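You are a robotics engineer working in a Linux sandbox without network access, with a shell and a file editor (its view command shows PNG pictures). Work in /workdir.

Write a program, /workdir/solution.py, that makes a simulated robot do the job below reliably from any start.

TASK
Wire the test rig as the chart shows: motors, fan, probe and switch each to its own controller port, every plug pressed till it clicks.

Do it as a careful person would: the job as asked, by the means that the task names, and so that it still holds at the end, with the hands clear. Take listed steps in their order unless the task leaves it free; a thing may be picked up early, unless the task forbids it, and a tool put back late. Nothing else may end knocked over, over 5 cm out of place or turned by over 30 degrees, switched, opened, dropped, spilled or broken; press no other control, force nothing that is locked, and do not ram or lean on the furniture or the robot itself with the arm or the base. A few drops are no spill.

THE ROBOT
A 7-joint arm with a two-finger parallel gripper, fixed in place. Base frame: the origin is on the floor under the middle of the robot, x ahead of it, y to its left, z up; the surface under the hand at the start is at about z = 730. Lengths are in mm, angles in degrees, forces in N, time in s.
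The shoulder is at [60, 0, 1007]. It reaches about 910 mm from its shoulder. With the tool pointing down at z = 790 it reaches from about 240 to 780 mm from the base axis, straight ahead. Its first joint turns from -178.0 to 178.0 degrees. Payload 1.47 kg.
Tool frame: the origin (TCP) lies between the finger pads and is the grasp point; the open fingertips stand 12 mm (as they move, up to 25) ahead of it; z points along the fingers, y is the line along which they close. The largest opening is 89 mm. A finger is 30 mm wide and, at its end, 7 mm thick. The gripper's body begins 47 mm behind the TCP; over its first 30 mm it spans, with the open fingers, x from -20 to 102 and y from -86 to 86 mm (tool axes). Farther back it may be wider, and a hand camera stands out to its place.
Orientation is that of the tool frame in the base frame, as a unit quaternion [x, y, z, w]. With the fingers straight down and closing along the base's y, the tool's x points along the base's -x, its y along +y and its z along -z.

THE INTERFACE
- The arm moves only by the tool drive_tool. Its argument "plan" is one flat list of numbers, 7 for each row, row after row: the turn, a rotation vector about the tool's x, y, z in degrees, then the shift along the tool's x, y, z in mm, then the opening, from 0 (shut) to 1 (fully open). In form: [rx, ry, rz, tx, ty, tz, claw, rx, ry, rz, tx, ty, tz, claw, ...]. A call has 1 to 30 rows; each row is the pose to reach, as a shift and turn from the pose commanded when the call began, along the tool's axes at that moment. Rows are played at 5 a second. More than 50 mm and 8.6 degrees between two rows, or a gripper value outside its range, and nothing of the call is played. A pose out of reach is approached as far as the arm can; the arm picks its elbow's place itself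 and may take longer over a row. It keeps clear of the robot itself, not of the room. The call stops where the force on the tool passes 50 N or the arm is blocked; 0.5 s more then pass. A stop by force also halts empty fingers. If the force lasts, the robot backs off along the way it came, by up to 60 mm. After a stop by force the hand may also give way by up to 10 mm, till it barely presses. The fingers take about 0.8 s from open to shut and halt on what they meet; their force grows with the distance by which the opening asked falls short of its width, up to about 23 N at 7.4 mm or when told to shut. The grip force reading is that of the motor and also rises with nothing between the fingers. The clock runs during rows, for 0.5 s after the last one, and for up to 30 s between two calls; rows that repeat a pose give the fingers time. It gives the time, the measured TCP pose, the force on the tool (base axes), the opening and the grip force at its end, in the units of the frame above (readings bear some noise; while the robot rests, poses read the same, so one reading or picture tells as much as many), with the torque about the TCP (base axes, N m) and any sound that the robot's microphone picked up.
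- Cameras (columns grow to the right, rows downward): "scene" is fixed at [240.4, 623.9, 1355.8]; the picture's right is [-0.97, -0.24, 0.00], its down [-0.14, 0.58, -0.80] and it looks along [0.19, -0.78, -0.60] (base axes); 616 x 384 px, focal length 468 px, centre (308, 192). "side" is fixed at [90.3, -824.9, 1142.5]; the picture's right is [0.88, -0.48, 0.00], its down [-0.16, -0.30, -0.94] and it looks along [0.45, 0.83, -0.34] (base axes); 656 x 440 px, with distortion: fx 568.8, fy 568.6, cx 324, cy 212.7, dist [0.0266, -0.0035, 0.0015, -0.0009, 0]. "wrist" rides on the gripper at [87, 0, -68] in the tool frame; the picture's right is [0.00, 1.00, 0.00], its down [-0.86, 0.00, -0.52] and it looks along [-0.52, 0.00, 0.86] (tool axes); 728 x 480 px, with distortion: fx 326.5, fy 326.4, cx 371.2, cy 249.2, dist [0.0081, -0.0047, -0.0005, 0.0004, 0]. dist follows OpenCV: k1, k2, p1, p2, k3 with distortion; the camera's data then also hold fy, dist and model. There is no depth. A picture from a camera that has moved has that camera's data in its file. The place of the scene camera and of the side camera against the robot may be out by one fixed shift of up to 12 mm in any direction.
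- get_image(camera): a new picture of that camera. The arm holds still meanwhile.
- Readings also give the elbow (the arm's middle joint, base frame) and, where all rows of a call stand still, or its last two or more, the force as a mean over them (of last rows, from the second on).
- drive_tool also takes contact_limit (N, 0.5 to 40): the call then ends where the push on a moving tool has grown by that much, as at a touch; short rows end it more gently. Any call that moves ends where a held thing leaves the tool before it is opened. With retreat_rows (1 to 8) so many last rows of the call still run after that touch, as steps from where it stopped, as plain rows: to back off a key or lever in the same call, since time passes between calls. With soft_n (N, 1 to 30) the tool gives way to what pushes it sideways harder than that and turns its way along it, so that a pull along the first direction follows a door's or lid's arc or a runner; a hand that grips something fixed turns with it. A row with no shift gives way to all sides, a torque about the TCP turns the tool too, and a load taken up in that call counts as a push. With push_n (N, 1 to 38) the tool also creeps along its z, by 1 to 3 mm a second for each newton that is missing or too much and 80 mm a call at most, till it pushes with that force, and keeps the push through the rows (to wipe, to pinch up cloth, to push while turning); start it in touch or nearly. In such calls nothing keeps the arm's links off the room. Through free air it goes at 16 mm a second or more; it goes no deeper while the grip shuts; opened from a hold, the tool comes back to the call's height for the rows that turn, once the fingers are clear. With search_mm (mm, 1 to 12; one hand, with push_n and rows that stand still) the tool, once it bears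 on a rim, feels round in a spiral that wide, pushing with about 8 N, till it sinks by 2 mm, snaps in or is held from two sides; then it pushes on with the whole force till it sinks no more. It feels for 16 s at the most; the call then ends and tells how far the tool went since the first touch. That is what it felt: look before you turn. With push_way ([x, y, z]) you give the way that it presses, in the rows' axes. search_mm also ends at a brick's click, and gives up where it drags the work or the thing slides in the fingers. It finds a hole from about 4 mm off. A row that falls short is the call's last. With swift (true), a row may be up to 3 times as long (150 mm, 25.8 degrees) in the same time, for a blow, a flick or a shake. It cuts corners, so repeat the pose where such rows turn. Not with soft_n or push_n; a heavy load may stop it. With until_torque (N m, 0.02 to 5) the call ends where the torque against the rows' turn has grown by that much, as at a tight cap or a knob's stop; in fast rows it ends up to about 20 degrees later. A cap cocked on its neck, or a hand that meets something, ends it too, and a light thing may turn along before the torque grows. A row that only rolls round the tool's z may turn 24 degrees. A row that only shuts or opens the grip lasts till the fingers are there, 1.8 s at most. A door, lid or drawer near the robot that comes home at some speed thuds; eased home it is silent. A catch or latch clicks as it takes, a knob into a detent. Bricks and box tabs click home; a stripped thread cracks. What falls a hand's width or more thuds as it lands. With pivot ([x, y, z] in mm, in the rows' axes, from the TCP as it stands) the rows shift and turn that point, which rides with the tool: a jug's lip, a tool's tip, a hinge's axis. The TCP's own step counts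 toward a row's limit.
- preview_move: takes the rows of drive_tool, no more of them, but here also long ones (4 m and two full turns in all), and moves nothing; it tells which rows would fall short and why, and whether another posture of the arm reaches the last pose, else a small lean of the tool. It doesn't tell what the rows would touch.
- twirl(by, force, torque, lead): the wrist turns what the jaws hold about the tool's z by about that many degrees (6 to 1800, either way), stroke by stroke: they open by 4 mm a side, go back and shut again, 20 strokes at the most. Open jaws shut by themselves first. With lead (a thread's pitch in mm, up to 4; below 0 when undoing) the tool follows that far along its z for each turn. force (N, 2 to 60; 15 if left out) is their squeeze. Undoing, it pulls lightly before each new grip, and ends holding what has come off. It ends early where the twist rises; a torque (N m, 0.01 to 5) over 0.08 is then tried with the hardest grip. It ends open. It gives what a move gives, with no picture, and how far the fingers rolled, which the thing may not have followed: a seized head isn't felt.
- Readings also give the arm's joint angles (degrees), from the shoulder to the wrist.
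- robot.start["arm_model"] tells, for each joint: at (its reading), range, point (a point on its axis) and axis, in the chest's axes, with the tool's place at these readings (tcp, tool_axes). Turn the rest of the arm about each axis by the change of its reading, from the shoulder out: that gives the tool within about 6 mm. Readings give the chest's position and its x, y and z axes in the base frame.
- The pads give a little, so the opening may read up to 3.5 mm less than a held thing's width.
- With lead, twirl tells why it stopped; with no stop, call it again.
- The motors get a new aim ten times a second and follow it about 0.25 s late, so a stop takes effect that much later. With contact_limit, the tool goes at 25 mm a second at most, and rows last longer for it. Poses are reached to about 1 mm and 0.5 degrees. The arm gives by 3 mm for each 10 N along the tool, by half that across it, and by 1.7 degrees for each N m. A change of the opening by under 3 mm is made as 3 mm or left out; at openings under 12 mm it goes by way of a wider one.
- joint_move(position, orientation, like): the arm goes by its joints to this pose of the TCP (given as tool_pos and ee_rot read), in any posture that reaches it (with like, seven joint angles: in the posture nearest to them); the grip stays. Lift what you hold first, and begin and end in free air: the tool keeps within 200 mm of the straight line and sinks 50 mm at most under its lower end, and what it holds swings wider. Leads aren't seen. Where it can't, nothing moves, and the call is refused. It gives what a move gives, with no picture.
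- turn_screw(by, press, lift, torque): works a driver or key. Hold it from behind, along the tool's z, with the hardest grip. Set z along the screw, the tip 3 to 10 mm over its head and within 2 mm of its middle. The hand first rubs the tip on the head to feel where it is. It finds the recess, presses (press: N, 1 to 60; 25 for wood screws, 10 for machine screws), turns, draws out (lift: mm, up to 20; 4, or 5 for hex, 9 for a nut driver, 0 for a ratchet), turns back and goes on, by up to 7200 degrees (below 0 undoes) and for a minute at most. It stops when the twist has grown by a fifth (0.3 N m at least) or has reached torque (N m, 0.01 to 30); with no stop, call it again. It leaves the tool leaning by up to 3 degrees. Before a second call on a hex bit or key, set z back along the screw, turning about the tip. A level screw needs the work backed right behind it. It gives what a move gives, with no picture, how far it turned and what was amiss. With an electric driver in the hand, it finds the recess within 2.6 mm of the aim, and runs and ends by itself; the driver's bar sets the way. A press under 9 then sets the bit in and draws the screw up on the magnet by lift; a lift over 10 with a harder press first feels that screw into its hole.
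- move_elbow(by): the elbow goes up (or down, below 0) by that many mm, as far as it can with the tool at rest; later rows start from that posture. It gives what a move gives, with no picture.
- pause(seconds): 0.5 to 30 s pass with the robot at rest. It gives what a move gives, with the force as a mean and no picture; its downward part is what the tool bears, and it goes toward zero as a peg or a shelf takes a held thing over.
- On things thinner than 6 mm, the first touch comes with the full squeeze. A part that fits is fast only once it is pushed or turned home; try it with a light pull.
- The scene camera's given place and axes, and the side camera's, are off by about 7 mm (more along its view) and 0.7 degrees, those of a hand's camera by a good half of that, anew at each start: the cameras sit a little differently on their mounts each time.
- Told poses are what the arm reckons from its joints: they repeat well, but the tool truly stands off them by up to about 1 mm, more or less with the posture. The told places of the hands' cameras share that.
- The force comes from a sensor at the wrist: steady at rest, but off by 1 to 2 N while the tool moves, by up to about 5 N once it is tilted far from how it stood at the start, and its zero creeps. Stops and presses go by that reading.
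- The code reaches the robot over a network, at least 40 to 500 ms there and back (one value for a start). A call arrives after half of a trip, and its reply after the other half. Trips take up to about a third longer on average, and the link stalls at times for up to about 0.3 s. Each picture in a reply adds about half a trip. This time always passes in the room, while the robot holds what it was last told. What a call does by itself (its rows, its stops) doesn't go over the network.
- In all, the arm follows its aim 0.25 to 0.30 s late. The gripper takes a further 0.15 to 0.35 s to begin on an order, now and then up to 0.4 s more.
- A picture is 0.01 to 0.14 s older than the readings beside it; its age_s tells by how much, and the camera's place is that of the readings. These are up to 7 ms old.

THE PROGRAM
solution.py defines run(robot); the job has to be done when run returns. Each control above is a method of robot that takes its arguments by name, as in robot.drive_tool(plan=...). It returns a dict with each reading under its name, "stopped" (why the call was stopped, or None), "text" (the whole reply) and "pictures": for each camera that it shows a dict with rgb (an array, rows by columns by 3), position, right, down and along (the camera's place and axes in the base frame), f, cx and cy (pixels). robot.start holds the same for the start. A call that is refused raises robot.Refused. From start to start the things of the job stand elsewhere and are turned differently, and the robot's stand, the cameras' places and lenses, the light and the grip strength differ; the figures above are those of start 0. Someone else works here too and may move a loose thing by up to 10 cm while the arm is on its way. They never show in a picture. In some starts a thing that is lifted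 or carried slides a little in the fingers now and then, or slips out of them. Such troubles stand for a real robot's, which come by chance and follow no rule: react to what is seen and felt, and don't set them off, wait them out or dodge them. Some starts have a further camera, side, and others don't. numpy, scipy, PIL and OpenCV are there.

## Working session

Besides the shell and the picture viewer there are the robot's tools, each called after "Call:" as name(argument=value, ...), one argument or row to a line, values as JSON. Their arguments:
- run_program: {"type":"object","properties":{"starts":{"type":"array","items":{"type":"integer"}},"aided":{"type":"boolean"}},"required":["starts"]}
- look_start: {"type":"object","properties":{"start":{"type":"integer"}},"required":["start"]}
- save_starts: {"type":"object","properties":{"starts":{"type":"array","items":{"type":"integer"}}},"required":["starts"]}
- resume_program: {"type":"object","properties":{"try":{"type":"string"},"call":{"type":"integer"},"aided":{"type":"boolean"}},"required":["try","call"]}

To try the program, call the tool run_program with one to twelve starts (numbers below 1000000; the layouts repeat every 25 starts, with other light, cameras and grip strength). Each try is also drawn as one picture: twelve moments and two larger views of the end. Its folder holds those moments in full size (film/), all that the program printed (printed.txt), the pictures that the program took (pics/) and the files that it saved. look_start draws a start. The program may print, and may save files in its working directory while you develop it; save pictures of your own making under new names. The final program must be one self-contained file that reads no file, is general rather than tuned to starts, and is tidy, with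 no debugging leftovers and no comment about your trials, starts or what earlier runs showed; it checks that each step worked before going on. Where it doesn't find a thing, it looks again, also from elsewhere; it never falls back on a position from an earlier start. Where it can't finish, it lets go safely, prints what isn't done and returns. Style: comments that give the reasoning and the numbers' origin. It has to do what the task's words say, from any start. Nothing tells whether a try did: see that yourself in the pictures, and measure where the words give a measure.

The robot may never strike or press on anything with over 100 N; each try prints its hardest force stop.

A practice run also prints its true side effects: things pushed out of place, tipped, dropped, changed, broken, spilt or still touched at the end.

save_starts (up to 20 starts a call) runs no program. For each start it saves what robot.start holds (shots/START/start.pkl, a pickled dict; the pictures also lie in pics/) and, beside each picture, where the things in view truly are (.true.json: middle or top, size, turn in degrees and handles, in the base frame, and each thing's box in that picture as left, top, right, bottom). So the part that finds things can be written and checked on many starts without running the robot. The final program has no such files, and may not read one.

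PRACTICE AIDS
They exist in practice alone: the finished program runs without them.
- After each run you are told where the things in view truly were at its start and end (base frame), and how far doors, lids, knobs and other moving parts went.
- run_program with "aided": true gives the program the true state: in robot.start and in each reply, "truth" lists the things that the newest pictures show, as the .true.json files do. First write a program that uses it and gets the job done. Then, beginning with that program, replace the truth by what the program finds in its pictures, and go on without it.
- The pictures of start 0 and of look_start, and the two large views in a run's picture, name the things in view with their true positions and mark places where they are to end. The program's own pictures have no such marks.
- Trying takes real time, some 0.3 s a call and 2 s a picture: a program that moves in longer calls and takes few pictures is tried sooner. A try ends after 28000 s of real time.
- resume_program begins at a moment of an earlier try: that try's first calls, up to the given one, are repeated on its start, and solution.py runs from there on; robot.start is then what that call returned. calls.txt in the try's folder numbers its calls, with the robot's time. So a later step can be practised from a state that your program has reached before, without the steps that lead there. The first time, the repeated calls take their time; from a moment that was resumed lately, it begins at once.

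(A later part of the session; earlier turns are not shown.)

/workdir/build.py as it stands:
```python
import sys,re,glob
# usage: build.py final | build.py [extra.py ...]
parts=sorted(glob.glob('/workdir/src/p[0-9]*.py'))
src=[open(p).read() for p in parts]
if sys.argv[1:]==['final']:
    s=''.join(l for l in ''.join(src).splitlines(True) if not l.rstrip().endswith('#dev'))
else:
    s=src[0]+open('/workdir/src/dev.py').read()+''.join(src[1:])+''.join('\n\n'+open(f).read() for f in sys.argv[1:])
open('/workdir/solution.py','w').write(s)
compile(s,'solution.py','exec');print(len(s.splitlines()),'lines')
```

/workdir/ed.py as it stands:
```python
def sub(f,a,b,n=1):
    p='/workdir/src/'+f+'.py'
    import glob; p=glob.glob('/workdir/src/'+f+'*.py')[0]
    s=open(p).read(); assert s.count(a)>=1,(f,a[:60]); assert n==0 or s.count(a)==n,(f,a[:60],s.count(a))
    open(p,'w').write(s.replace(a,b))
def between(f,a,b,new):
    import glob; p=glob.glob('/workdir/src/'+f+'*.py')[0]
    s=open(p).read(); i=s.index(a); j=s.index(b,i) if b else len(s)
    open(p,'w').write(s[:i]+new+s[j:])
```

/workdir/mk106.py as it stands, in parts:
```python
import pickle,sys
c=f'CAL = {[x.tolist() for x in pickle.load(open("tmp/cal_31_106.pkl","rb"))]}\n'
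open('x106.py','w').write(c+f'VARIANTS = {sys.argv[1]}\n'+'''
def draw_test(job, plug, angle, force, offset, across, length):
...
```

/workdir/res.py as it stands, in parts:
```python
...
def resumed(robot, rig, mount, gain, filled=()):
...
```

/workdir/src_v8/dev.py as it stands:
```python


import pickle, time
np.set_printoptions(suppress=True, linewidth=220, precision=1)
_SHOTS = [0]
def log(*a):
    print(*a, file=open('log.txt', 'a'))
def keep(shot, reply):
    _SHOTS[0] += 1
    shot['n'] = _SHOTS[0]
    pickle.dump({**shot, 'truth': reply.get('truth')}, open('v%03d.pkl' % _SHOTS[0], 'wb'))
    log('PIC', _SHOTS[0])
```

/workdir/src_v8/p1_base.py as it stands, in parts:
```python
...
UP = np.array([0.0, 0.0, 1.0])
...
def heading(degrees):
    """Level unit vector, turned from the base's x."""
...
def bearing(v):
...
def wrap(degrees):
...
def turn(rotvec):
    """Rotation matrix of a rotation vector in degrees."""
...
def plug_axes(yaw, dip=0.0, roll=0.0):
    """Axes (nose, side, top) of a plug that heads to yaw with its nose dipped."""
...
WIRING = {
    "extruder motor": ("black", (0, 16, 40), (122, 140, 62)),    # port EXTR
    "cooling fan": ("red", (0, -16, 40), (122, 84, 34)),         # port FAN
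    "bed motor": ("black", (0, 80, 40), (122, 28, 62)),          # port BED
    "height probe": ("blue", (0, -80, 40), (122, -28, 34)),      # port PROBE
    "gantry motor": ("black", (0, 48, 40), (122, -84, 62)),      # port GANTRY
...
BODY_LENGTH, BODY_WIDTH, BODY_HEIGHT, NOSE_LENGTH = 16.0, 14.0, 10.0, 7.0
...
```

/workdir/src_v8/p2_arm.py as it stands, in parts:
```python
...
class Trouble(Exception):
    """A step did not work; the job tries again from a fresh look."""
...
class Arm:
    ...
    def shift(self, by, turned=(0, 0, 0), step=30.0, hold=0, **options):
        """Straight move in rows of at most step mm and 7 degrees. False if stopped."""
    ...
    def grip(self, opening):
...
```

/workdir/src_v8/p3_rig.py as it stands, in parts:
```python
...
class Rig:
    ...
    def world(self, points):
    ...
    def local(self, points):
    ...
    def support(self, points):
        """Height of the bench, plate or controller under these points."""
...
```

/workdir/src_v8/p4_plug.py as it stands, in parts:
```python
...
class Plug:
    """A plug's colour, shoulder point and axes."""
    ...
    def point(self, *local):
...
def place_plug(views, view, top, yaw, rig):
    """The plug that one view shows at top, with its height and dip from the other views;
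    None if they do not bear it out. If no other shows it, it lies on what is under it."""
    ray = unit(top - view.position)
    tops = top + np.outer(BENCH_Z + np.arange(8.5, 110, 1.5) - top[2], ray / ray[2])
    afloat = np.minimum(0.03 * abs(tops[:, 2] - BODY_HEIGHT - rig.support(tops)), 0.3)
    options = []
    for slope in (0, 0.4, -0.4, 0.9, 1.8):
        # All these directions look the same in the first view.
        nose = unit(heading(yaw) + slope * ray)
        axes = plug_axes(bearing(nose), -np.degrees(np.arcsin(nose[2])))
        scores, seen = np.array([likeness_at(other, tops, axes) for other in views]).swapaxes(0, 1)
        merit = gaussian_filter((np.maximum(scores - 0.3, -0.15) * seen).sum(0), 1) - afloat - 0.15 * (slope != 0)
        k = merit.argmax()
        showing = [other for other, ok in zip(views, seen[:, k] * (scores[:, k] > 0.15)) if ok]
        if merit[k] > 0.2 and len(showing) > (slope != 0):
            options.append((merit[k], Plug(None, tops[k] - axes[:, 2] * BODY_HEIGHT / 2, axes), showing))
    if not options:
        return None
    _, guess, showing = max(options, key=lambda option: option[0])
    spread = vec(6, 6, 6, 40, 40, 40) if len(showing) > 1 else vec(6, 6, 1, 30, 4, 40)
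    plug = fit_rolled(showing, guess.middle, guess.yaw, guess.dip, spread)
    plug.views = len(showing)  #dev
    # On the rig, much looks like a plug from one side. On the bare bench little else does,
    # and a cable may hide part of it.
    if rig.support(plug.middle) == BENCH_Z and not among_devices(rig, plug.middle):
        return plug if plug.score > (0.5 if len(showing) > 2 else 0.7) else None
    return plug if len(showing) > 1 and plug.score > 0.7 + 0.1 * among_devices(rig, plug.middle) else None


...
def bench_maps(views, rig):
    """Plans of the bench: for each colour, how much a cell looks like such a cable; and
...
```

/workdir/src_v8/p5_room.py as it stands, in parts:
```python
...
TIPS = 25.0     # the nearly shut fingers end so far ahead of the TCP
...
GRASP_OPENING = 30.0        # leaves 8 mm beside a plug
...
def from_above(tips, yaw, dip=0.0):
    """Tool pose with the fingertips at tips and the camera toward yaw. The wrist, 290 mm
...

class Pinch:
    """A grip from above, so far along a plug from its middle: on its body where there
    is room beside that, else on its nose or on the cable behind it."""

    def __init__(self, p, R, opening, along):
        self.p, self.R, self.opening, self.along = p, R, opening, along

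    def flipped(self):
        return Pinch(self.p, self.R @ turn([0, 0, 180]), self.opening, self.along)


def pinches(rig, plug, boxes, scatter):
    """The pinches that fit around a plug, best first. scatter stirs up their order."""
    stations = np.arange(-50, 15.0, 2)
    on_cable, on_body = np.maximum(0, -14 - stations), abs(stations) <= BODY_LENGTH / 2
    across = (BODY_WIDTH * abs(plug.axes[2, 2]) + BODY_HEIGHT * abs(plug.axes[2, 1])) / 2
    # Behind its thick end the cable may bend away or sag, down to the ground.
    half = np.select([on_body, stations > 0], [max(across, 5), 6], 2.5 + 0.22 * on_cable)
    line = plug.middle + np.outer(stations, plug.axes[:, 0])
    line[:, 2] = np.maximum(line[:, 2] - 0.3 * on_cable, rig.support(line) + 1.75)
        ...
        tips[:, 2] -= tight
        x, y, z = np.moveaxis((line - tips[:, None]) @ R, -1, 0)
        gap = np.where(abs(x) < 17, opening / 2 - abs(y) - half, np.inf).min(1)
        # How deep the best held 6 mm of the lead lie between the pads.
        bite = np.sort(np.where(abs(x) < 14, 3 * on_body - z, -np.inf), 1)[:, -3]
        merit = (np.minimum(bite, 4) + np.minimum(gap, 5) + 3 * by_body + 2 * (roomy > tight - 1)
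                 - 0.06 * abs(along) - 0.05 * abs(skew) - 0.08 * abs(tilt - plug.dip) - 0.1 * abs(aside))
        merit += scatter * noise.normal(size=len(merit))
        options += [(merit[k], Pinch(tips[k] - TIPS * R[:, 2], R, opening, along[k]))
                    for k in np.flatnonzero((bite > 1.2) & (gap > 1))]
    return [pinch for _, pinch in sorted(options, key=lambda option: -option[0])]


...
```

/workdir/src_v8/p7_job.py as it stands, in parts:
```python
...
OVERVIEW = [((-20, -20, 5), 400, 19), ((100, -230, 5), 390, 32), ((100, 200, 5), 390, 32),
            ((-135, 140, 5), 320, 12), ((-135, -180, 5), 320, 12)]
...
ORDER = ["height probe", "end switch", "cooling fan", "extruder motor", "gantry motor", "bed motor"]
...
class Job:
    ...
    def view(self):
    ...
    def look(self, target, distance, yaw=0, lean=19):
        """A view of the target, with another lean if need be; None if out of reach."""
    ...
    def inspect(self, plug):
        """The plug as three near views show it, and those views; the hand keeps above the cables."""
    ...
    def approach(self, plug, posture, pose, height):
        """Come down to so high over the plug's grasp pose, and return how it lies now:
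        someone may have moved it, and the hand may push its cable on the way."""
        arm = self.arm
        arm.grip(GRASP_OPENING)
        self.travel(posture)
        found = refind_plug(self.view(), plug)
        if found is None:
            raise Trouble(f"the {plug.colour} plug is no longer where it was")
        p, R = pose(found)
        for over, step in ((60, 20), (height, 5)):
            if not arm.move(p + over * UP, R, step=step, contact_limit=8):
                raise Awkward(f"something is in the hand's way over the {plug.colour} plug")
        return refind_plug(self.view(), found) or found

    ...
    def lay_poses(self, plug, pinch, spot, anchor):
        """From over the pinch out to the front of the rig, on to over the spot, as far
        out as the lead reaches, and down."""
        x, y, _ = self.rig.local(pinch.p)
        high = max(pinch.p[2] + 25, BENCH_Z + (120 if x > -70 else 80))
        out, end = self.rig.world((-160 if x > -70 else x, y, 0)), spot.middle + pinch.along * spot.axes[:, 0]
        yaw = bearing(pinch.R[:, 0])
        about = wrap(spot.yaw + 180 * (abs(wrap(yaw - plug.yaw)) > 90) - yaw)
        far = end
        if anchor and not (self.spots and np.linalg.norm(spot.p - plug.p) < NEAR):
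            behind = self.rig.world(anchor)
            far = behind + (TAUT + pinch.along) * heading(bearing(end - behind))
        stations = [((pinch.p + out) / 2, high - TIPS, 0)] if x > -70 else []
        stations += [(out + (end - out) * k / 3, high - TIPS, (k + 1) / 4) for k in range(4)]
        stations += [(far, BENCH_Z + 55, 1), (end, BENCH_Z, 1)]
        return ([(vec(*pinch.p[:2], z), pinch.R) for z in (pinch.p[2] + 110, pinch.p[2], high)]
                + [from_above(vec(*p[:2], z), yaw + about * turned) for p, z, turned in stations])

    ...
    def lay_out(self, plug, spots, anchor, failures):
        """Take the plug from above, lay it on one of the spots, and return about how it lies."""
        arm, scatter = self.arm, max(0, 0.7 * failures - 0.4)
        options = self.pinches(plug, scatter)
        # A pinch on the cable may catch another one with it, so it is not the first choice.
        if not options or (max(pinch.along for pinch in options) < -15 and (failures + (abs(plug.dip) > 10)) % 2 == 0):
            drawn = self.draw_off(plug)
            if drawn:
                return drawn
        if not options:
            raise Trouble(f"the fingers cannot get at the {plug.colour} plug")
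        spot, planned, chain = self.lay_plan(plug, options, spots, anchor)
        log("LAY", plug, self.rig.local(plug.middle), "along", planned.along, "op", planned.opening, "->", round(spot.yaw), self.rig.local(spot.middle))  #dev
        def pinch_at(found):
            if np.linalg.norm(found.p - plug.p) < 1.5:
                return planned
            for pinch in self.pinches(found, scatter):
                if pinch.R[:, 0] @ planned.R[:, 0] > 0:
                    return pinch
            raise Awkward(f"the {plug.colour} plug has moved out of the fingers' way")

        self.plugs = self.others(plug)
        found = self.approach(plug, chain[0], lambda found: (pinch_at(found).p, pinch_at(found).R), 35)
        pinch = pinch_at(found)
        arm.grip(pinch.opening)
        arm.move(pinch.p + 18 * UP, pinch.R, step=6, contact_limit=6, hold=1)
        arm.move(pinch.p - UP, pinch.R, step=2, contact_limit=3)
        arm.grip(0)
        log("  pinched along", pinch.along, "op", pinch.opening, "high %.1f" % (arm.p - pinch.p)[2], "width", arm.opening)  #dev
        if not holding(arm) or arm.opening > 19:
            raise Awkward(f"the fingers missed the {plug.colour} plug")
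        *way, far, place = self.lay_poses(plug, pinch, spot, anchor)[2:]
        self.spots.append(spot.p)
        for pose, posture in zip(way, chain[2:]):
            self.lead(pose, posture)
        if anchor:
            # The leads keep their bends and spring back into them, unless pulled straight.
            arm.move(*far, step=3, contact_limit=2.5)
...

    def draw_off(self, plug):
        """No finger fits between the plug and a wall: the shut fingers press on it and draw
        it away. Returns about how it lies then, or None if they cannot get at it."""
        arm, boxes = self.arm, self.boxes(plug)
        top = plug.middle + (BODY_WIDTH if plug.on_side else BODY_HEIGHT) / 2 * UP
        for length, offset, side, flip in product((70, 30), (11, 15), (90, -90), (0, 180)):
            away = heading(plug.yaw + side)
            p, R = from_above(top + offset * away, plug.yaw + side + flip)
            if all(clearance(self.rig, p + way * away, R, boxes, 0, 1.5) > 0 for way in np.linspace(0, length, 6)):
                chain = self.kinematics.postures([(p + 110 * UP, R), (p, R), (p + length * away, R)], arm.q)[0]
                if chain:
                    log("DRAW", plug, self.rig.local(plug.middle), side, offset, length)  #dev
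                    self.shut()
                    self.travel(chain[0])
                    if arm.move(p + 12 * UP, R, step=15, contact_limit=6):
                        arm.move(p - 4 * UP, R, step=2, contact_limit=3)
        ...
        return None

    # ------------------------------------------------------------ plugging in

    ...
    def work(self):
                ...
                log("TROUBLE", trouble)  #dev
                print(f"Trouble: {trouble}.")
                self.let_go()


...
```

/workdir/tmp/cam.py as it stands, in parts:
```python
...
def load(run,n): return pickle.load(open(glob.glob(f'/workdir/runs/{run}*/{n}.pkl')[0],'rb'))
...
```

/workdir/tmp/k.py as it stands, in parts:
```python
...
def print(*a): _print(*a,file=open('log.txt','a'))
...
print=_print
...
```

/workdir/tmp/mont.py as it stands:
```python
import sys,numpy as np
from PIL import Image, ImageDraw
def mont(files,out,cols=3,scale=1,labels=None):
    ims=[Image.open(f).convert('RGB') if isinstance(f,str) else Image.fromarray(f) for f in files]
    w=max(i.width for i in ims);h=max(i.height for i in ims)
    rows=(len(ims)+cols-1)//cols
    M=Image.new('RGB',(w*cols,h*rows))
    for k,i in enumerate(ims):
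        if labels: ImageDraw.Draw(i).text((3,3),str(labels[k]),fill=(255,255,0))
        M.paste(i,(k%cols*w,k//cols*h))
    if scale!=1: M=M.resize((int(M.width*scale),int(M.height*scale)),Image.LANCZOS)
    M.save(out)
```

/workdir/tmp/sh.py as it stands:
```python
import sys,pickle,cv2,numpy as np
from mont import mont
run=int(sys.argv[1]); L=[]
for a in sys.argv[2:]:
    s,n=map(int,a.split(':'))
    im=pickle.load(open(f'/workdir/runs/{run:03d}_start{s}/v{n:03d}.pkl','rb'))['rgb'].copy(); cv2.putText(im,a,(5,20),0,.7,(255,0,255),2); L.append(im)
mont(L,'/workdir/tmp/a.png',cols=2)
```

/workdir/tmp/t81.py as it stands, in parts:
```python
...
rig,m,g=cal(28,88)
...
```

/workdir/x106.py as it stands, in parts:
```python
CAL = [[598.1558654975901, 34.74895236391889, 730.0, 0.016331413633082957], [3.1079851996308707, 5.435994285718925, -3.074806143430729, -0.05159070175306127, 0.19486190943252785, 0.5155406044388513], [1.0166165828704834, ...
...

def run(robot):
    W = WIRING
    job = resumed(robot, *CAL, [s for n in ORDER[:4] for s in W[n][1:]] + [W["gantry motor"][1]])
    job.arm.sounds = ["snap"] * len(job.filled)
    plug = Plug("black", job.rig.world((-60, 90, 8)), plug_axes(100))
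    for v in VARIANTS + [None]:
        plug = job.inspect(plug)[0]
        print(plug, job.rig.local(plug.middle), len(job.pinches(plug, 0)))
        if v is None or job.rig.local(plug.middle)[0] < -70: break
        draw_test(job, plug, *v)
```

View /workdir/tmp/a.png

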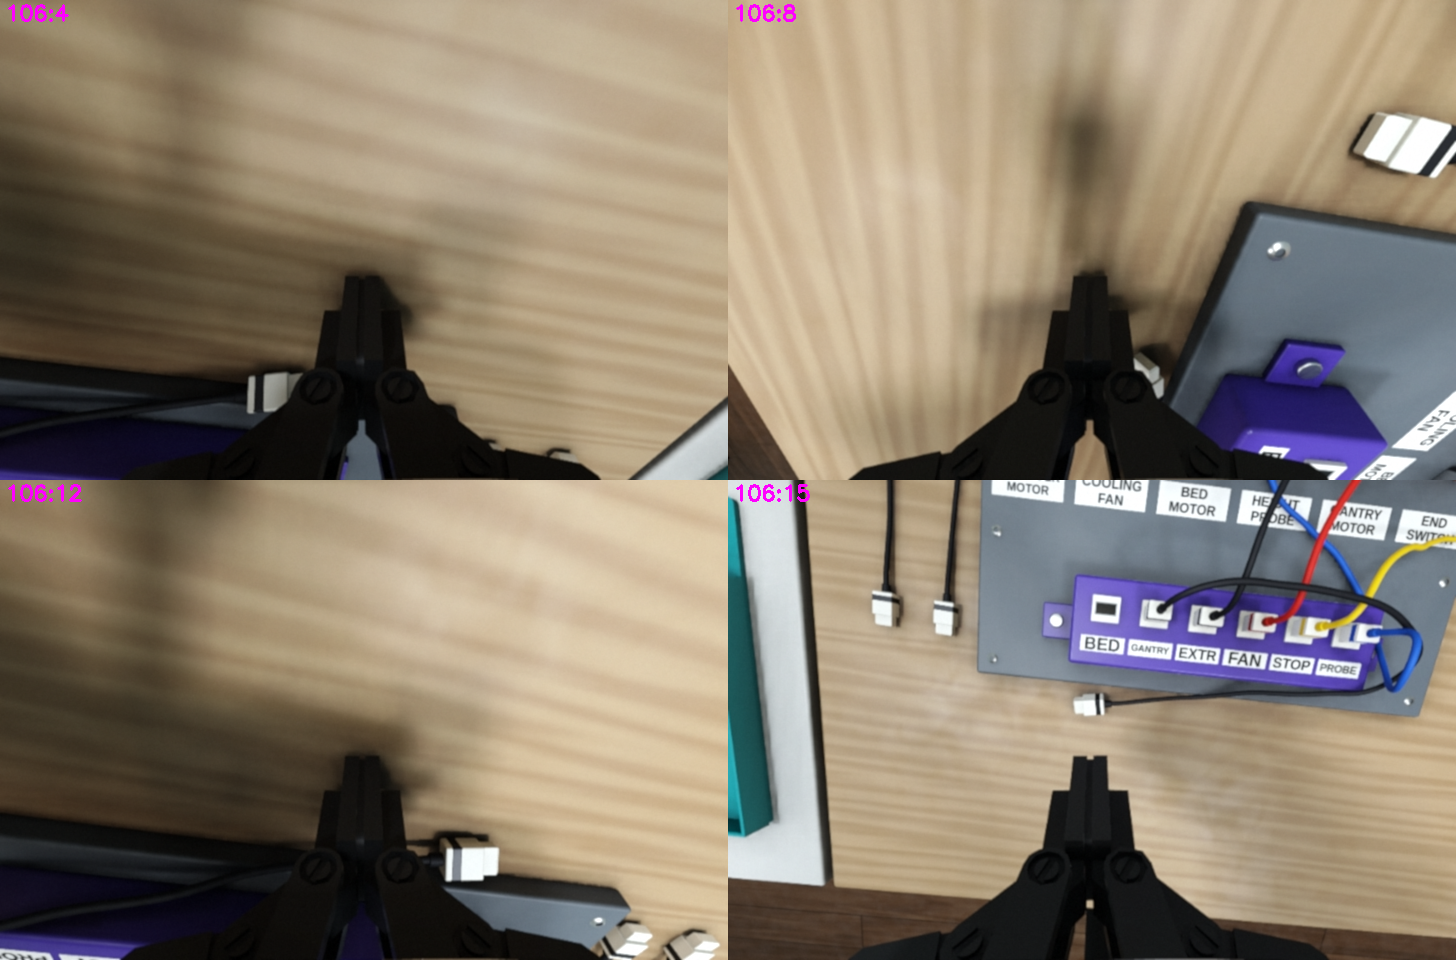

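```bash
cd /workdir; grep -h "pinched along" runs/02[78]_*/log.txt runs/031_*/log.txt | awk '{k=($3<-15?"cable":($3>9?"nose":($3<-9?"rear":"body"))); w=$NF; r=(w<1?"miss":"ok"); c[k" "r]++} END{for(i in c) print i,c[i]}'; python - <<'E'
from ed import *
between('p5','class Pinch:','def pinches(','''class Pinch:
    """A grip from above, so far along a plug from its middle: on its body where there
    is room beside that, else on its ends, its nose or the cable behind it. Once
    the fingers have shut, the plug heads to yaw."""

    def __init__(self, p, R, opening, along, yaw):
        self.p, self.R, self.opening, self.along, self.yaw = p, R, opening, along, yaw

    def flipped(self):
        return Pinch(self.p, self.R @ turn([0, 0, 180]), self.opening, self.along, self.yaw)


''')
sub('p5','''Pinch(tips[k] - TIPS * R[:, 2], R, opening, along[k]))''','''Pinch(tips[k] - TIPS * R[:, 2], R, opening, along[k], plug.yaw + skew))''')
sub('p5','''    return [pinch for _, pinch in sorted(options''','''    # Along a wall no finger fits beside the plug. It is taken end to end from its free side,
    # a little askew: the rear finger overlaps the body by 3 mm and so passes beside the cable.
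    for side, skew in product((1, -1), (14, 5) if abs(plug.dip) < 25 else ()):
        corner = plug.point(-BODY_LENGTH, 0, 0) + (across - 3) * heading(plug.yaw + side * 90)
        ahead, out = plug.yaw - side * skew, plug.yaw + side * (90 - skew)
        tips = corner + (BODY_LENGTH + NOSE_LENGTH) / 2 * heading(ahead) + 15 * heading(out)
        tips[2] = max(min(corner[2], plug.point(NOSE_LENGTH, 0, 0)[2]) - 6, rig.support(plug.middle) + 2)
        options.append((7 + skew / 20 + scatter * noise.normal(), Pinch(*from_above(tips, out), 38, 3, plug.yaw)))
    return [pinch for _, pinch in sorted(options''')
sub('p7','''        yaw = bearing(pinch.R[:, 0])
        about = wrap(spot.yaw + 180 * (abs(wrap(yaw - plug.yaw)) > 90) - yaw)
''','''        yaw, about = bearing(pinch.R[:, 0]), wrap(spot.yaw - pinch.yaw)
''')
between('p7','''        # A pinch on the cable may catch another one with it''','''        if not options:
            raise Trouble(f"the fingers cannot''','')
between('p7','    def draw_off(self, plug):','    # ------------------------------------------------------------ plugging in','')
sub('p7','planned.R[:, 0] > 0:','planned.R[:, 0] > 0.7:')
sub('p7','arm.opening > 19:','arm.opening > max(19, pinch.opening - 11):')
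sub('p7','''        arm.grip(GRASP_OPENING)
        arm.shift(110 * UP, step=20)''','''        arm.grip(max(GRASP_OPENING, pinch.opening))
        arm.shift(110 * UP, step=20)''')
import pickle
c=f'CAL = {[x.tolist() for x in pickle.load(open("tmp/cal_31_106.pkl","rb"))]}\n'
open('x106.py','w').write(c+'''
def run(robot):
    W = WIRING
    job = resumed(robot, *CAL, [s for n in ORDER[:4] for s in W[n][1:]] + [W["gantry motor"][1]])
    job.arm.sounds = ["snap"] * len(job.filled)
    plug = Plug("black", job.rig.world((-60, 90, 8)), plug_axes(100))
    plug = job.inspect(plug)[0]
    print(plug, job.rig.local(plug.middle), [(p.along, p.opening) for p in job.pinches(plug, 0)])
    job.cables, job.room = bench_maps([job.look(job.rig.world(t), d, job.rig.yaw, l) for t, d, l in OVERVIEW[::2]+OVERVIEW[3:4]], job.rig)
    _, port, dev = W["gantry motor"]
    lead = job.lead
    def led(*a):
        lead(*a); job.view()
    job.lead = led
    spot = job.shift(plug, dev, port, 0)
    plug = job.inspect(spot)[0]
    print(plug, job.rig.local(plug.middle), job.rig.local(spot.middle), spot.yaw, job.arm.sounds)
''')
E
grep -n "class Plug" -A32 src/p4*; grep -n "draw_off\|\.moved(" src/*; python build.py res.py x106.py
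```

```text
rear miss 1
rear ok 3
body ok 229
nose ok 5
38:class Plug:
39-    """A plug's colour, shoulder point and axes."""
40-
41-    def __init__(self, colour, p, axes):
42-        self.colour, self.p, self.axes, self.score = colour, p, axes, 0.0
43-        self.yaw = bearing(axes[:, 0])
44-        self.dip = -np.degrees(np.arcsin(axes[2, 0]))
45-        self.middle = self.point(-BODY_LENGTH / 2, 0, 0)
46-        # Past the diagonal of its section, shutting fingers roll it onto its narrow side.
47-        self.on_side = abs(axes[2, 1]) * BODY_WIDTH > abs(axes[2, 2]) * BODY_HEIGHT
48-        # Its roll from the face that it then lies on.
49-        self.tipped = wrap(2 * (bearing(axes[2, :0:-1]) - 90 * self.on_side)) / 2
50-
51-    def point(self, *local):
52-        return self.p + self.axes @ vec(*local)
53-
54-    def moved(self, shift, turned=(0, 0, 0)):
55-        """Shifted and turned in the base frame."""
56-        return Plug(self.colour, self.p + shift, turn(turned) @ self.axes)
57-
58-    def slid(self, along):
59-        return self.moved(along * self.axes[:, 0])
60-
61-    def __repr__(self):  #dev
62-        roll = (np.degrees(np.arctan2(self.axes[2, 1], self.axes[2, 2])) + 90) % 180 - 90  #dev
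63-        return f"<{self.colour} {self.middle} y{self.yaw:.0f} d{self.dip:.0f} r{roll:.0f} s{self.score:.2f}>"  #dev
64-
65-
66-def is_among(plug, others):
67-    return any(np.linalg.norm(plug.middle - other.middle) < 10 for other in others)
68-
69-
70-def likeness_at(view, tops, axes):
src/p4_plug.py:59:        return self.moved(along * self.axes[:, 0])
src/p4_plug.py:152:        return plug.moved(level @ x[:3], level @ x[3:])
src/p7_job.py:429:                plug = plug.moved((grip.behind - best) * heading(plug.yaw))
2009 lines
```

Call:
resume_program(
  try="031_start106",
  call=761,
)

```text
start 106: the program ran to its end; ended at 1376 s after 47 calls; force stops 0; side effects: none; picture: runs/033_start106/film.png
truly, at the start (base frame, mm): black motor lead middle [699.0, 249.0, 732.0]; motor lead plug middle [589.0, 277.0, 735.0], turned -93.0 degrees; motor lead plug middle [587.0, 233.0, 735.0], turned -93.0 degrees; red fan lead middle [417.0, 95.0, 733.0]; fan lead plug middle [417.0, 306.0, 735.0], turned 180.0 degrees; fan lead plug middle [413.0, -116.0, 735.0], turned -4.0 degrees; black motor lead middle [422.0, 4.0, 735.0]; motor lead plug middle [427.0, 215.0, 742.0], turned 175.0 degrees; motor lead plug middle [436.0, -207.0, 735.0], turned 6.0 degrees; blue probe lead middle [516.0, -30.0, 732.0]; probe lead plug middle [505.0, 181.0, 735.0], turned -177.0 degrees; probe lead plug middle [527.0, -242.0, 735.0], turned 3.0 degrees; black motor lead middle [772.0, -282.0, 732.0]; motor lead plug middle [684.0, -212.0, 735.0], turned -117.0 degrees; motor lead plug middle [664.0, -251.0, 735.0], turned -117.0 degrees; yellow switch lead middle [432.0, 84.0, 733.0]
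truly, at the end (base frame, mm): black motor lead middle [699.0, 249.0, 732.0]; motor lead plug middle [589.0, 277.0, 735.0], turned -93.0 degrees; motor lead plug middle [587.0, 233.0, 735.0], turned -93.0 degrees; red fan lead middle [718.0, 36.0, 821.0]; fan lead plug middle [721.0, 119.0, 772.0], turned -90.0 degrees; fan lead plug middle [598.0, 19.0, 778.0], turned -90.0 degrees; black motor lead middle [717.0, 81.0, 833.0]; motor lead plug middle [720.0, 175.0, 799.0], turned -90.0 degrees; motor lead plug middle [598.0, 51.0, 777.0], turned -90.0 degrees; blue probe lead middle [651.0, -22.0, 773.0]; probe lead plug middle [721.0, 7.0, 772.0], turned -90.0 degrees; probe lead plug middle [598.0, -45.0, 778.0], turned -88.0 degrees; black motor lead middle [538.0, -44.0, 768.0]; motor lead plug middle [598.0, 83.0, 778.0], turned -90.0 degrees; motor lead plug middle [380.0, -133.0, 736.0], turned -61.0 degrees; yellow switch lead middle [684.0, -108.0, 784.0]
<black [537.9 119.6 738.6] y100 d5 r-58 s0.85> [-60.2  84.9   8.6] [(3, 38), (3, 38)]
<black [ 380.6 -133.4  735.3] y-151 d-0 r-5 s0.87> [-217.6 -168.1    5.3] [-185.1 -193.6    5. ] -127.44044229596804 ['snap', 'snap', 'snap', 'snap', 'snap', 'snap', 'snap', 'snap', 'snap']
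```

```bash
cd /workdir; grep -v "travel" runs/033_start106/log.txt | sed 's/ q \[.*\]//; s/  */ /g' | cut -c1-120 | sed -n '/LAY/,$p' | head -42; cd tmp; python sh.py 33 106:9 106:10 106:14 106:19
```

```text
LAY <black [537.9 119.6 738.6] y100 d5 r-58 s0.85> [-60.2 84.9 8.6] along 3 op 38 -> -127 [-185.1 -193.6 5. ]
 t1314 [430.7 174.4 968.3] F [-0.5 0. 0.1] op 30.1 
 t1316 [520.7 123.7 987.3] F [-0.2 0. -0.1] op 30.1 
 t1318 [520. 123. 867.1] F [-0.4 -0.1 -0.1] op 30.1 
PIC 8
 refind <black [537.9 120.1 738.7] y100 d5 r-58 s0.86> [ 0.5 -0.1 0. ]
 t1321 [520.6 123.5 816.5] F [ 0.1 -0.1 0.1] op 30.1 
 t1322 [521.2 123.6 792.8] F [0.2 0. 0.2] op 30.1 
PIC 9
 refind <black [537.6 119.7 738.6] y100 d5 r-59 s0.97> [-0.3 0.4 -0. ]
 t1324 [521. 123.6 792.5] F [ 0. -0.3 0.3] op 38.0 
 t1326 [520.1 123.6 775. ] F [-0.2 0. 0.1] op 38.0 
 t1328 [520.4 122.9 755.8] F [-0.2 0.2 0.2] op 38.0 
 t1330 [520.4 122.9 756. ] F [-0.1 0.2 0.2] op 23.6 
 pinched along 3 op 38 high -1.0 width 23.6
 t1333 [520.6 124. 809.8] F [0. 0.1 0. ] op 23.6 
PIC 10
 t1335 [520.2 122.5 810.1] F [-0.3 -0.2 -0.2] op 23.6 
PIC 11
 t1340 [483.9 29.1 809.7] F [0.1 0.4 0.1] op 23.6 
PIC 12
 t1345 [448.1 -66.9 810.6] F [0. 0.2 0.3] op 23.6 
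PIC 13
 t1350 [ 411.1 -160.9 809.7] F [-0.2 0.2 0. ] op 23.6 
PIC 14
 t1356 [ 357.6 -232.2 809.6] F [0.1 0.4 0. ] op 23.6 
 pulled 393 [0.1 0.4 0. ]
 t1361 [ 410.9 -161.3 780.1] F [-0.3 0. 0.2] op 23.6 
 t1363 [ 411.3 -160.9 756.5] F [ 0. -0.2 -0.1] op 23.6 
 t1365 [ 411.5 -161.1 756. ] F [-0.3 0. -0.1] op 38.0 
 t1367 [ 411.6 -161.9 866. ] F [ 0. 0.1 -0.1] op 38.0 
 t1369 [ 411.8 -162. 866.1] F [ 0. 0. -0.4] op 0.0 
 t1373 [320.3 -84.5 892.6] F [ 0. -0.1 0. ] op 0.0 
PIC 15
 t1375 [ 298.9 -192.9 892.1] F [-0.1 0. 0. ] op 0.0 
PIC 16
 t1376 [ 389.1 -154.5 892.1] F [-0.2 0.2 0.2] op 0.0 
PIC 17
 INSPECT <black [ 380.6 -133.4 735.3] y-151 d-0 r-5 s0.87> [-217.6 -168.1 5.3] 2 moved [-32.5 25.6 0.3]Traceback (most recent call last):
  File "/workdir/tmp/sh.py", line 6, in <module>
    im=pickle.load(open(f'/workdir/runs/{run:03d}_start{s}/v{n:03d}.pkl','rb'))['rgb'].copy(); cv2.putText(im,a,(5,20),0,.7,(255,0,255),2); L.append(im)
                   ~~~~^^^^^^^^^^^^^^^^^^^^^^^^^^^^^^^^^^^^^^^^^^^^^^^^^^^^^^^
FileNotFoundError: [Errno 2] No such file or directory: '/workdir/runs/033_start106/v019.pkl'
```

View /workdir/tmp/a.png

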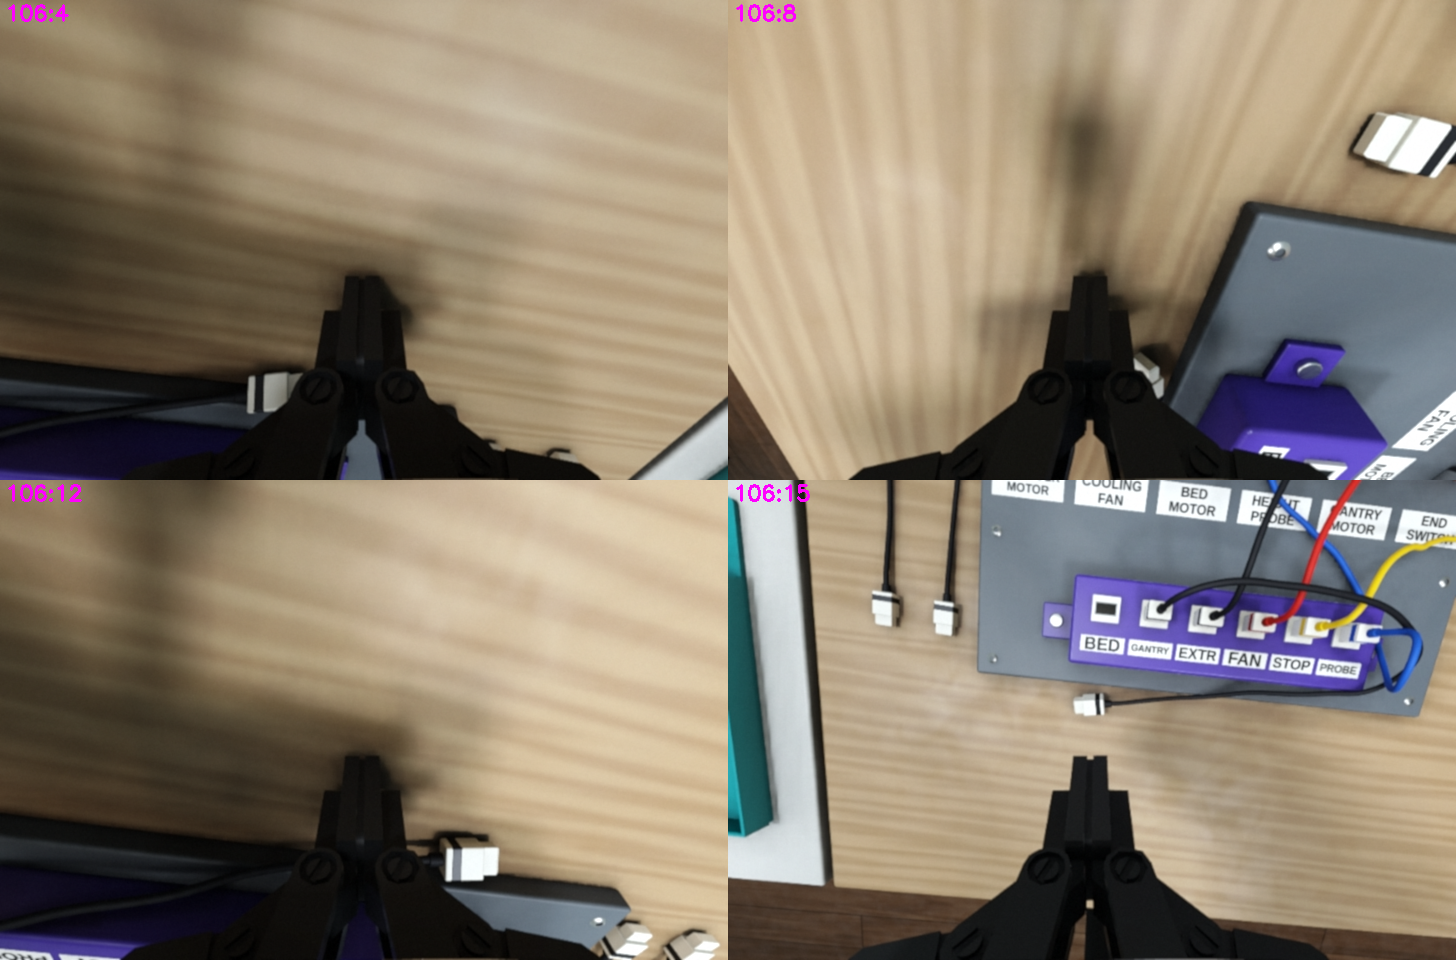

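```bash
cd /workdir/tmp; python sh.py 33 106:9 106:10 106:14 106:17
```

```text
(no output)
```

View /workdir/tmp/a.png

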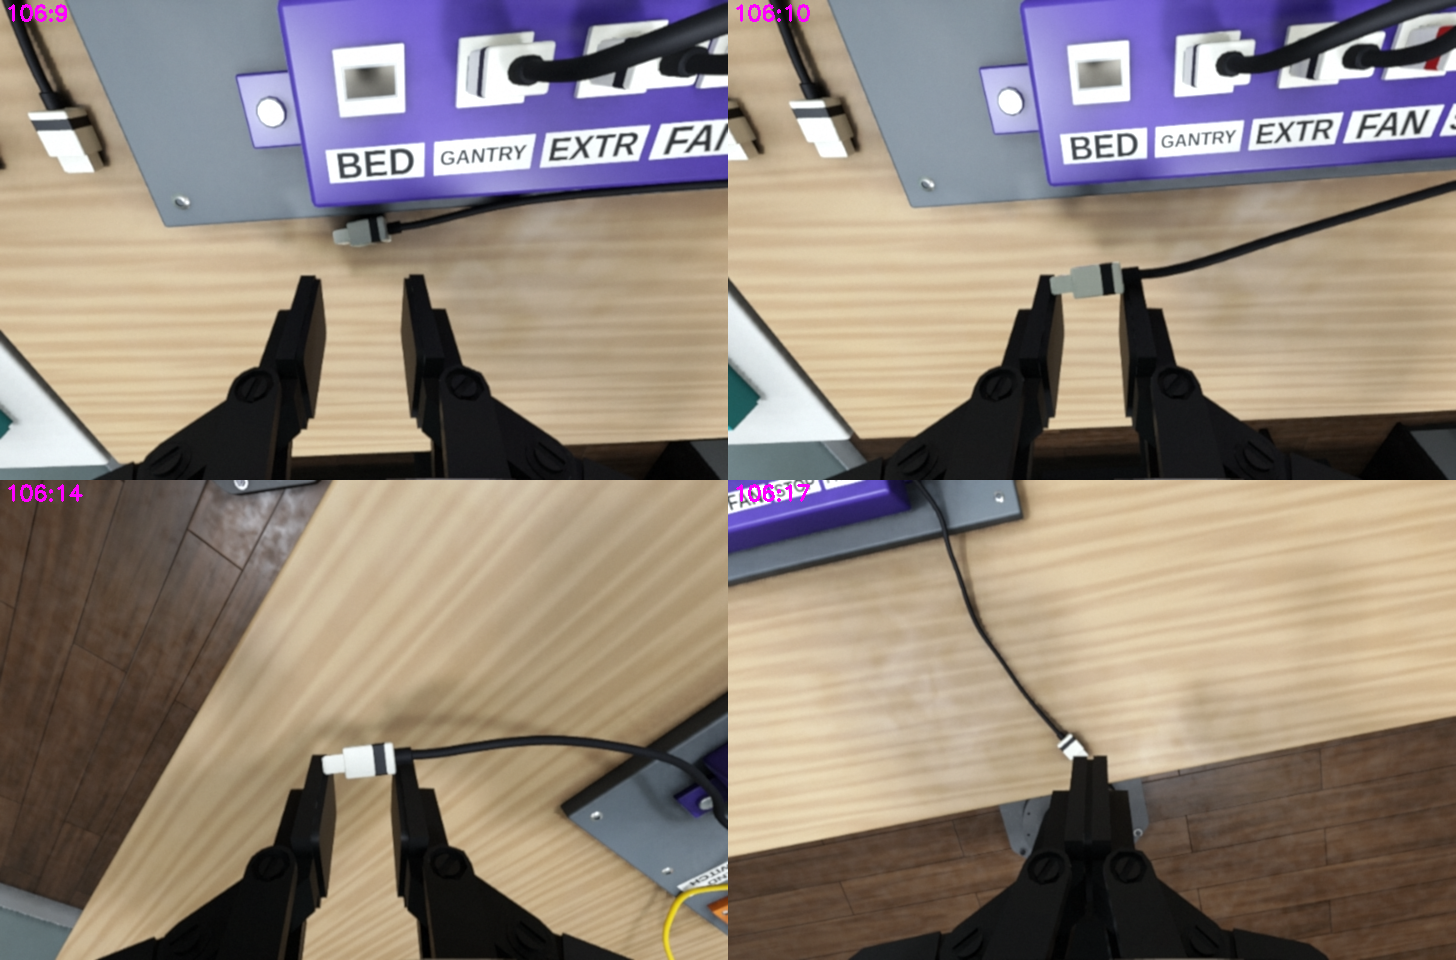

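```bash
cd /workdir; python - <<'E'
from ed import *
sub('p7','''                print(f"Trouble: {trouble}.")
''','''                print(f"Trouble: {trouble}.")
                self.stale = True
''')
E
sed -n 61,250p src/p3* | grep -v "#dev"
```

```text
    def edges(self, points, lighter, face, reach, slide=0):
        """Where edges on a face with that normal lie in the picture, within reach
        pixels: which were found, their pixels and their normals. The whole pattern
        may first slide, so that no single edge locks onto lettering."""
        uv = self.project(points)
        tangent = self.project(points + 0.1 * np.cross(face, lighter)) - uv
        normal = tangent[:, ::-1] * [1, -1] / (np.linalg.norm(tangent, axis=1)[:, None] + 1e-9)
        normal *= np.sign(((self.project(points + 0.1 * lighter) - uv) * normal).sum(1))[:, None]
        index = np.flatnonzero(self.clear(uv, 4 + slide) & ((points - self.position) @ self.R[:, 2] > 30))
        uv, normal = uv[index], normal[index]

        def slope(at):
            return sample(self.slopes[0], at) * normal[:, 0] + sample(self.slopes[1], at) * normal[:, 1]

        shifts = np.mgrid[-slide:slide + 1, -slide:slide + 1].reshape(2, -1).T
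        uv = uv + shifts[slope(uv + shifts[:, None]).sum(1).argmax()]
        steps = np.arange(-reach - 0.5, reach + 0.51, 0.25)
        profile = slope(uv + steps[:, None, None] * normal)
        peak, place = profile.max(0), profile.argmax(0)
        # A parabola through the peak and its neighbours a pixel to either side.
        before, at, after = (slope(uv + (steps[place] + k)[:, None] * normal) for k in (-1, 0, 1))
        offset = steps[place] + np.clip((after - before) / (2 * np.maximum(2 * at - before - after, 1e-6)), -0.5, 0.5)
        good = (place > 0) & (place < len(steps) - 1) & (peak > 5)
        return index[good], (uv + offset[:, None] * normal)[good], normal[good]


def sample(image, uv):
    shape = uv.shape[:-1] + image.shape[2:]
    if not uv.size:
        return np.zeros(shape)
    flat = np.asarray(uv, np.float32).reshape(-1, uv.shape[-2] if uv.ndim > 2 else 1, 2)
    return cv2.remap(image, flat, None, cv2.INTER_LINEAR, borderMode=cv2.BORDER_REPLICATE).reshape(shape)


def robust_fit(errors, x, scale, rounds):
    """Gauss-Newton steps in which errors well over scale count for little. The last
    len(x) errors are the prior's, which always count."""
    for _ in range(rounds):
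        error = errors(x)
        J = np.array([errors(x + 0.01 * step) - error for step in np.eye(len(x))]).T / 0.01
        for k in range(4):
            left = error + J @ change if k else error
            weight = 1 / (1 + (left / max(scale, np.median(abs(left)))) ** 2)
            weight[-len(x):] = 1
            change = -np.linalg.solve(J.T @ (J * weight[:, None]), J.T @ (error * weight))
        x = x + change
    return x


# ---------------------------------------------------------------- the rig

def rig_marks():
    """Level rectangles on the rig: x, y, z, length in x and in y, and +1 where
    they are lighter than their surroundings (labels, rims), -1 for mouths."""
    marks = []
    for colour, port, socket in WIRING.values():
        mouth = NOSE_WIDTH[colour] + 1
        marks += [(-22, port[1], CONTROLLER_TOP + 0.2, 10.3, 29.2, 1),
                  (79, socket[1], PLATE_TOP + 0.1, 20.3, 48.3, 1),
                  (0, port[1], port[2] - 0.2, 16.1, 18.2, 1),
                  (0, port[1], port[2] + 0.2, 7, mouth, -1),
                  (socket[0], socket[1], socket[2] + 0.2, 7, mouth, -1)]
    return np.array(marks)


def rig_edges():
    """Points on the marks' edges, with the direction to the lighter side."""
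    points, lighter = [], []
    for x, y, z, lx, ly, sign in rig_marks():
        for out, length, half in ((vec(1, 0, 0), ly, lx / 2), (vec(0, 1, 0), lx, ly / 2)):
            for t in np.linspace(-0.35, 0.35, max(3, int(length / 3))):
                for side in (-1, 1):
                    points.append(vec(x, y, z) + side * half * out + t * length * out[[1, 0, 2]])
                    lighter.append(-sign * side * out)
    return np.array(points), np.array(lighter)


EDGE_POINTS, EDGE_LIGHTER = rig_edges()


class Rig:
    """The rig's place: x, y, z of its origin and its yaw."""

    def __init__(self, x, y, z, yaw):
        self.origin, self.yaw = vec(x, y, z), yaw
        self.R = turn([0, 0, self.yaw])

    def world(self, points):
        return np.asarray(points, float) @ self.R.T + self.origin

    def local(self, points):
        return (points - self.origin) @ self.R

    def support(self, points):
        """Height of the bench, plate or controller under these points."""
        x, y, _ = np.moveaxis(self.local(points), -1, 0)
        return BENCH_Z + np.select([(abs(x + 7) < 26) & (abs(y) < 100), (abs(x - 65) < 115) & (abs(y) < 172)],
                                   [CONTROLLER_TOP, PLATE_TOP])

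    def plan_axes(self):
        """Base x and y of a plan with 1 mm cells that takes in the leads' reach."""
        return self.origin[0] + np.arange(-340, 360.0), self.origin[1] + np.arange(-520, 440.0)


def find_rig(view):
    """Coarse place of the rig, or None. The purple controller with its white
    marks is matched together with the row of device labels, since the chart
    shows a purple bar too."""
    r, g, b = np.moveaxis(view.rgb + 8, 2, 0)
    purple = np.clip(((b - g) / b - 0.1) * 3, 0, 1) * (r > 0.9 * g)
    xs, ys = np.arange(150, 950, 2.0), np.arange(-550, 550, 2.0)
    top, seen = view.plan(purple.astype(np.float32), xs, ys, BENCH_Z + CONTROLLER_TOP)
    low, _ = view.plan(view.light, xs, ys, BENCH_Z + PLATE_TOP)
    # A trace of texture keeps blank areas from correlating with anything.
    noise = np.random.default_rng(0).normal(0, 0.05, top.shape).astype(np.float32)
    top, low = top * seen + noise, low + noise
    grid = np.stack(np.meshgrid(np.arange(-44, 45, 2.0), np.arange(-180, 181, 2.0), indexing="ij"), -1)
    best = (0.8, None)      # two correlations; a true match sums to over 1.1
    for yaw in np.arange(-20, 20.1, 2):
        q = grid @ turn([0, 0, yaw])[:2, :2]
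        box = (abs(q[..., 0] + 7) < 26) & (abs(q[..., 1]) < 101)
        labels = np.zeros_like(box)
        for x, y, z, lx, ly, _ in rig_marks():
            on_plate = z < PLATE_TOP + 1
            inside = (abs(q[..., 0] - (0 if on_plate else x)) < lx / 2) & (abs(q[..., 1] - y) < ly / 2)
            if on_plate:
                labels |= inside
            elif x <= 0:
                box &= ~inside
        a = cv2.matchTemplate(top, box.astype(np.float32), cv2.TM_CCOEFF_NORMED)
        b = cv2.matchTemplate(low, labels.astype(np.float32), cv2.TM_CCOEFF_NORMED)
        shift = np.round(79 / 2 * heading(yaw)[:2]).astype(int)
        score = a + np.roll(cv2.dilate(b, np.ones((3, 3))), -shift, (0, 1))
        i, j = np.unravel_index(score.argmax(), score.shape)
        if score[i, j] > best[0]:
            best = (score[i, j], Rig(xs[i] + 44, ys[j] + 180, BENCH_Z, yaw))
    return best[1]


def measure_edges(view, rig, slide):
    return view.edges(rig.world(EDGE_POINTS), EDGE_LIGHTER @ rig.R.T, UP, 2.5, slide)


def edge_errors(view, rig, edges):
    index, uv, normal = edges
    return ((view.project(rig.world(EDGE_POINTS[index])) - uv) * normal).sum(1)


def calibrate(views, rig):
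    """Fit the rig's place on the bench and the camera's mount error to views from different
    sides. Returns both, and the share of the edges that fit in the worst view."""
    start = np.r_[rig.origin[:2], rig.yaw, np.zeros(6)]
    # Weak priors: the mount is told to about 5 mm and 0.4 degrees.
    spread = vec(50, 50, 10, 5, 5, 5, 0.5, 0.5, 0.5)
    x = start.copy()

    def fit_of(x):
        for view in views:
            view.set_mount(x[3:])
        return Rig(*x[:2], BENCH_Z, x[2])

    # Seen from opposite sides, a mount that is 12 mm off shifts the rig by 30 pixels.
    for slide in (30, 30, 15, 6, 1):
        found = [measure_edges(view, fit_of(x), slide) for view in views]

        def errors(x):
            rig = fit_of(x)
            prior = (x - start) / spread
            return np.concatenate([edge_errors(view, rig, edges) for view, edges in zip(views, found)] + [prior])

        x = least_squares(errors, x, loss="soft_l1", f_scale=0.3, max_nfev=20).x
    rig = fit_of(x)
    met = [(abs(edge_errors(view, rig, edges)) < 0.8).sum() for view, edges in zip(views, found)]
    visible = [view.clear(view.project(rig.world(EDGE_POINTS))).sum() for view in views]
    return rig, x[3:], (met / np.maximum(visible, 200)).min()


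def rig_offset(view, rig):
    """How far off the rig seems from this posture: the arm's own error there."""
    x = np.zeros(3)
    for slide in (4, 0):
        found = measure_edges(view, Rig(*rig.origin + x, rig.yaw), slide)
        x = least_squares(lambda x: np.r_[edge_errors(view, Rig(*rig.origin + x, rig.yaw), found), x / 1.5],
                          x, loss="cauchy", f_scale=0.4, max_nfev=15).x
    met = (abs(edge_errors(view, Rig(*rig.origin + x, rig.yaw), found)) < 0.6).sum()
    return x if met > 50 and np.linalg.norm(x) < 4 else np.zeros(3)


def mouth_shows(view, rig, socket):
```

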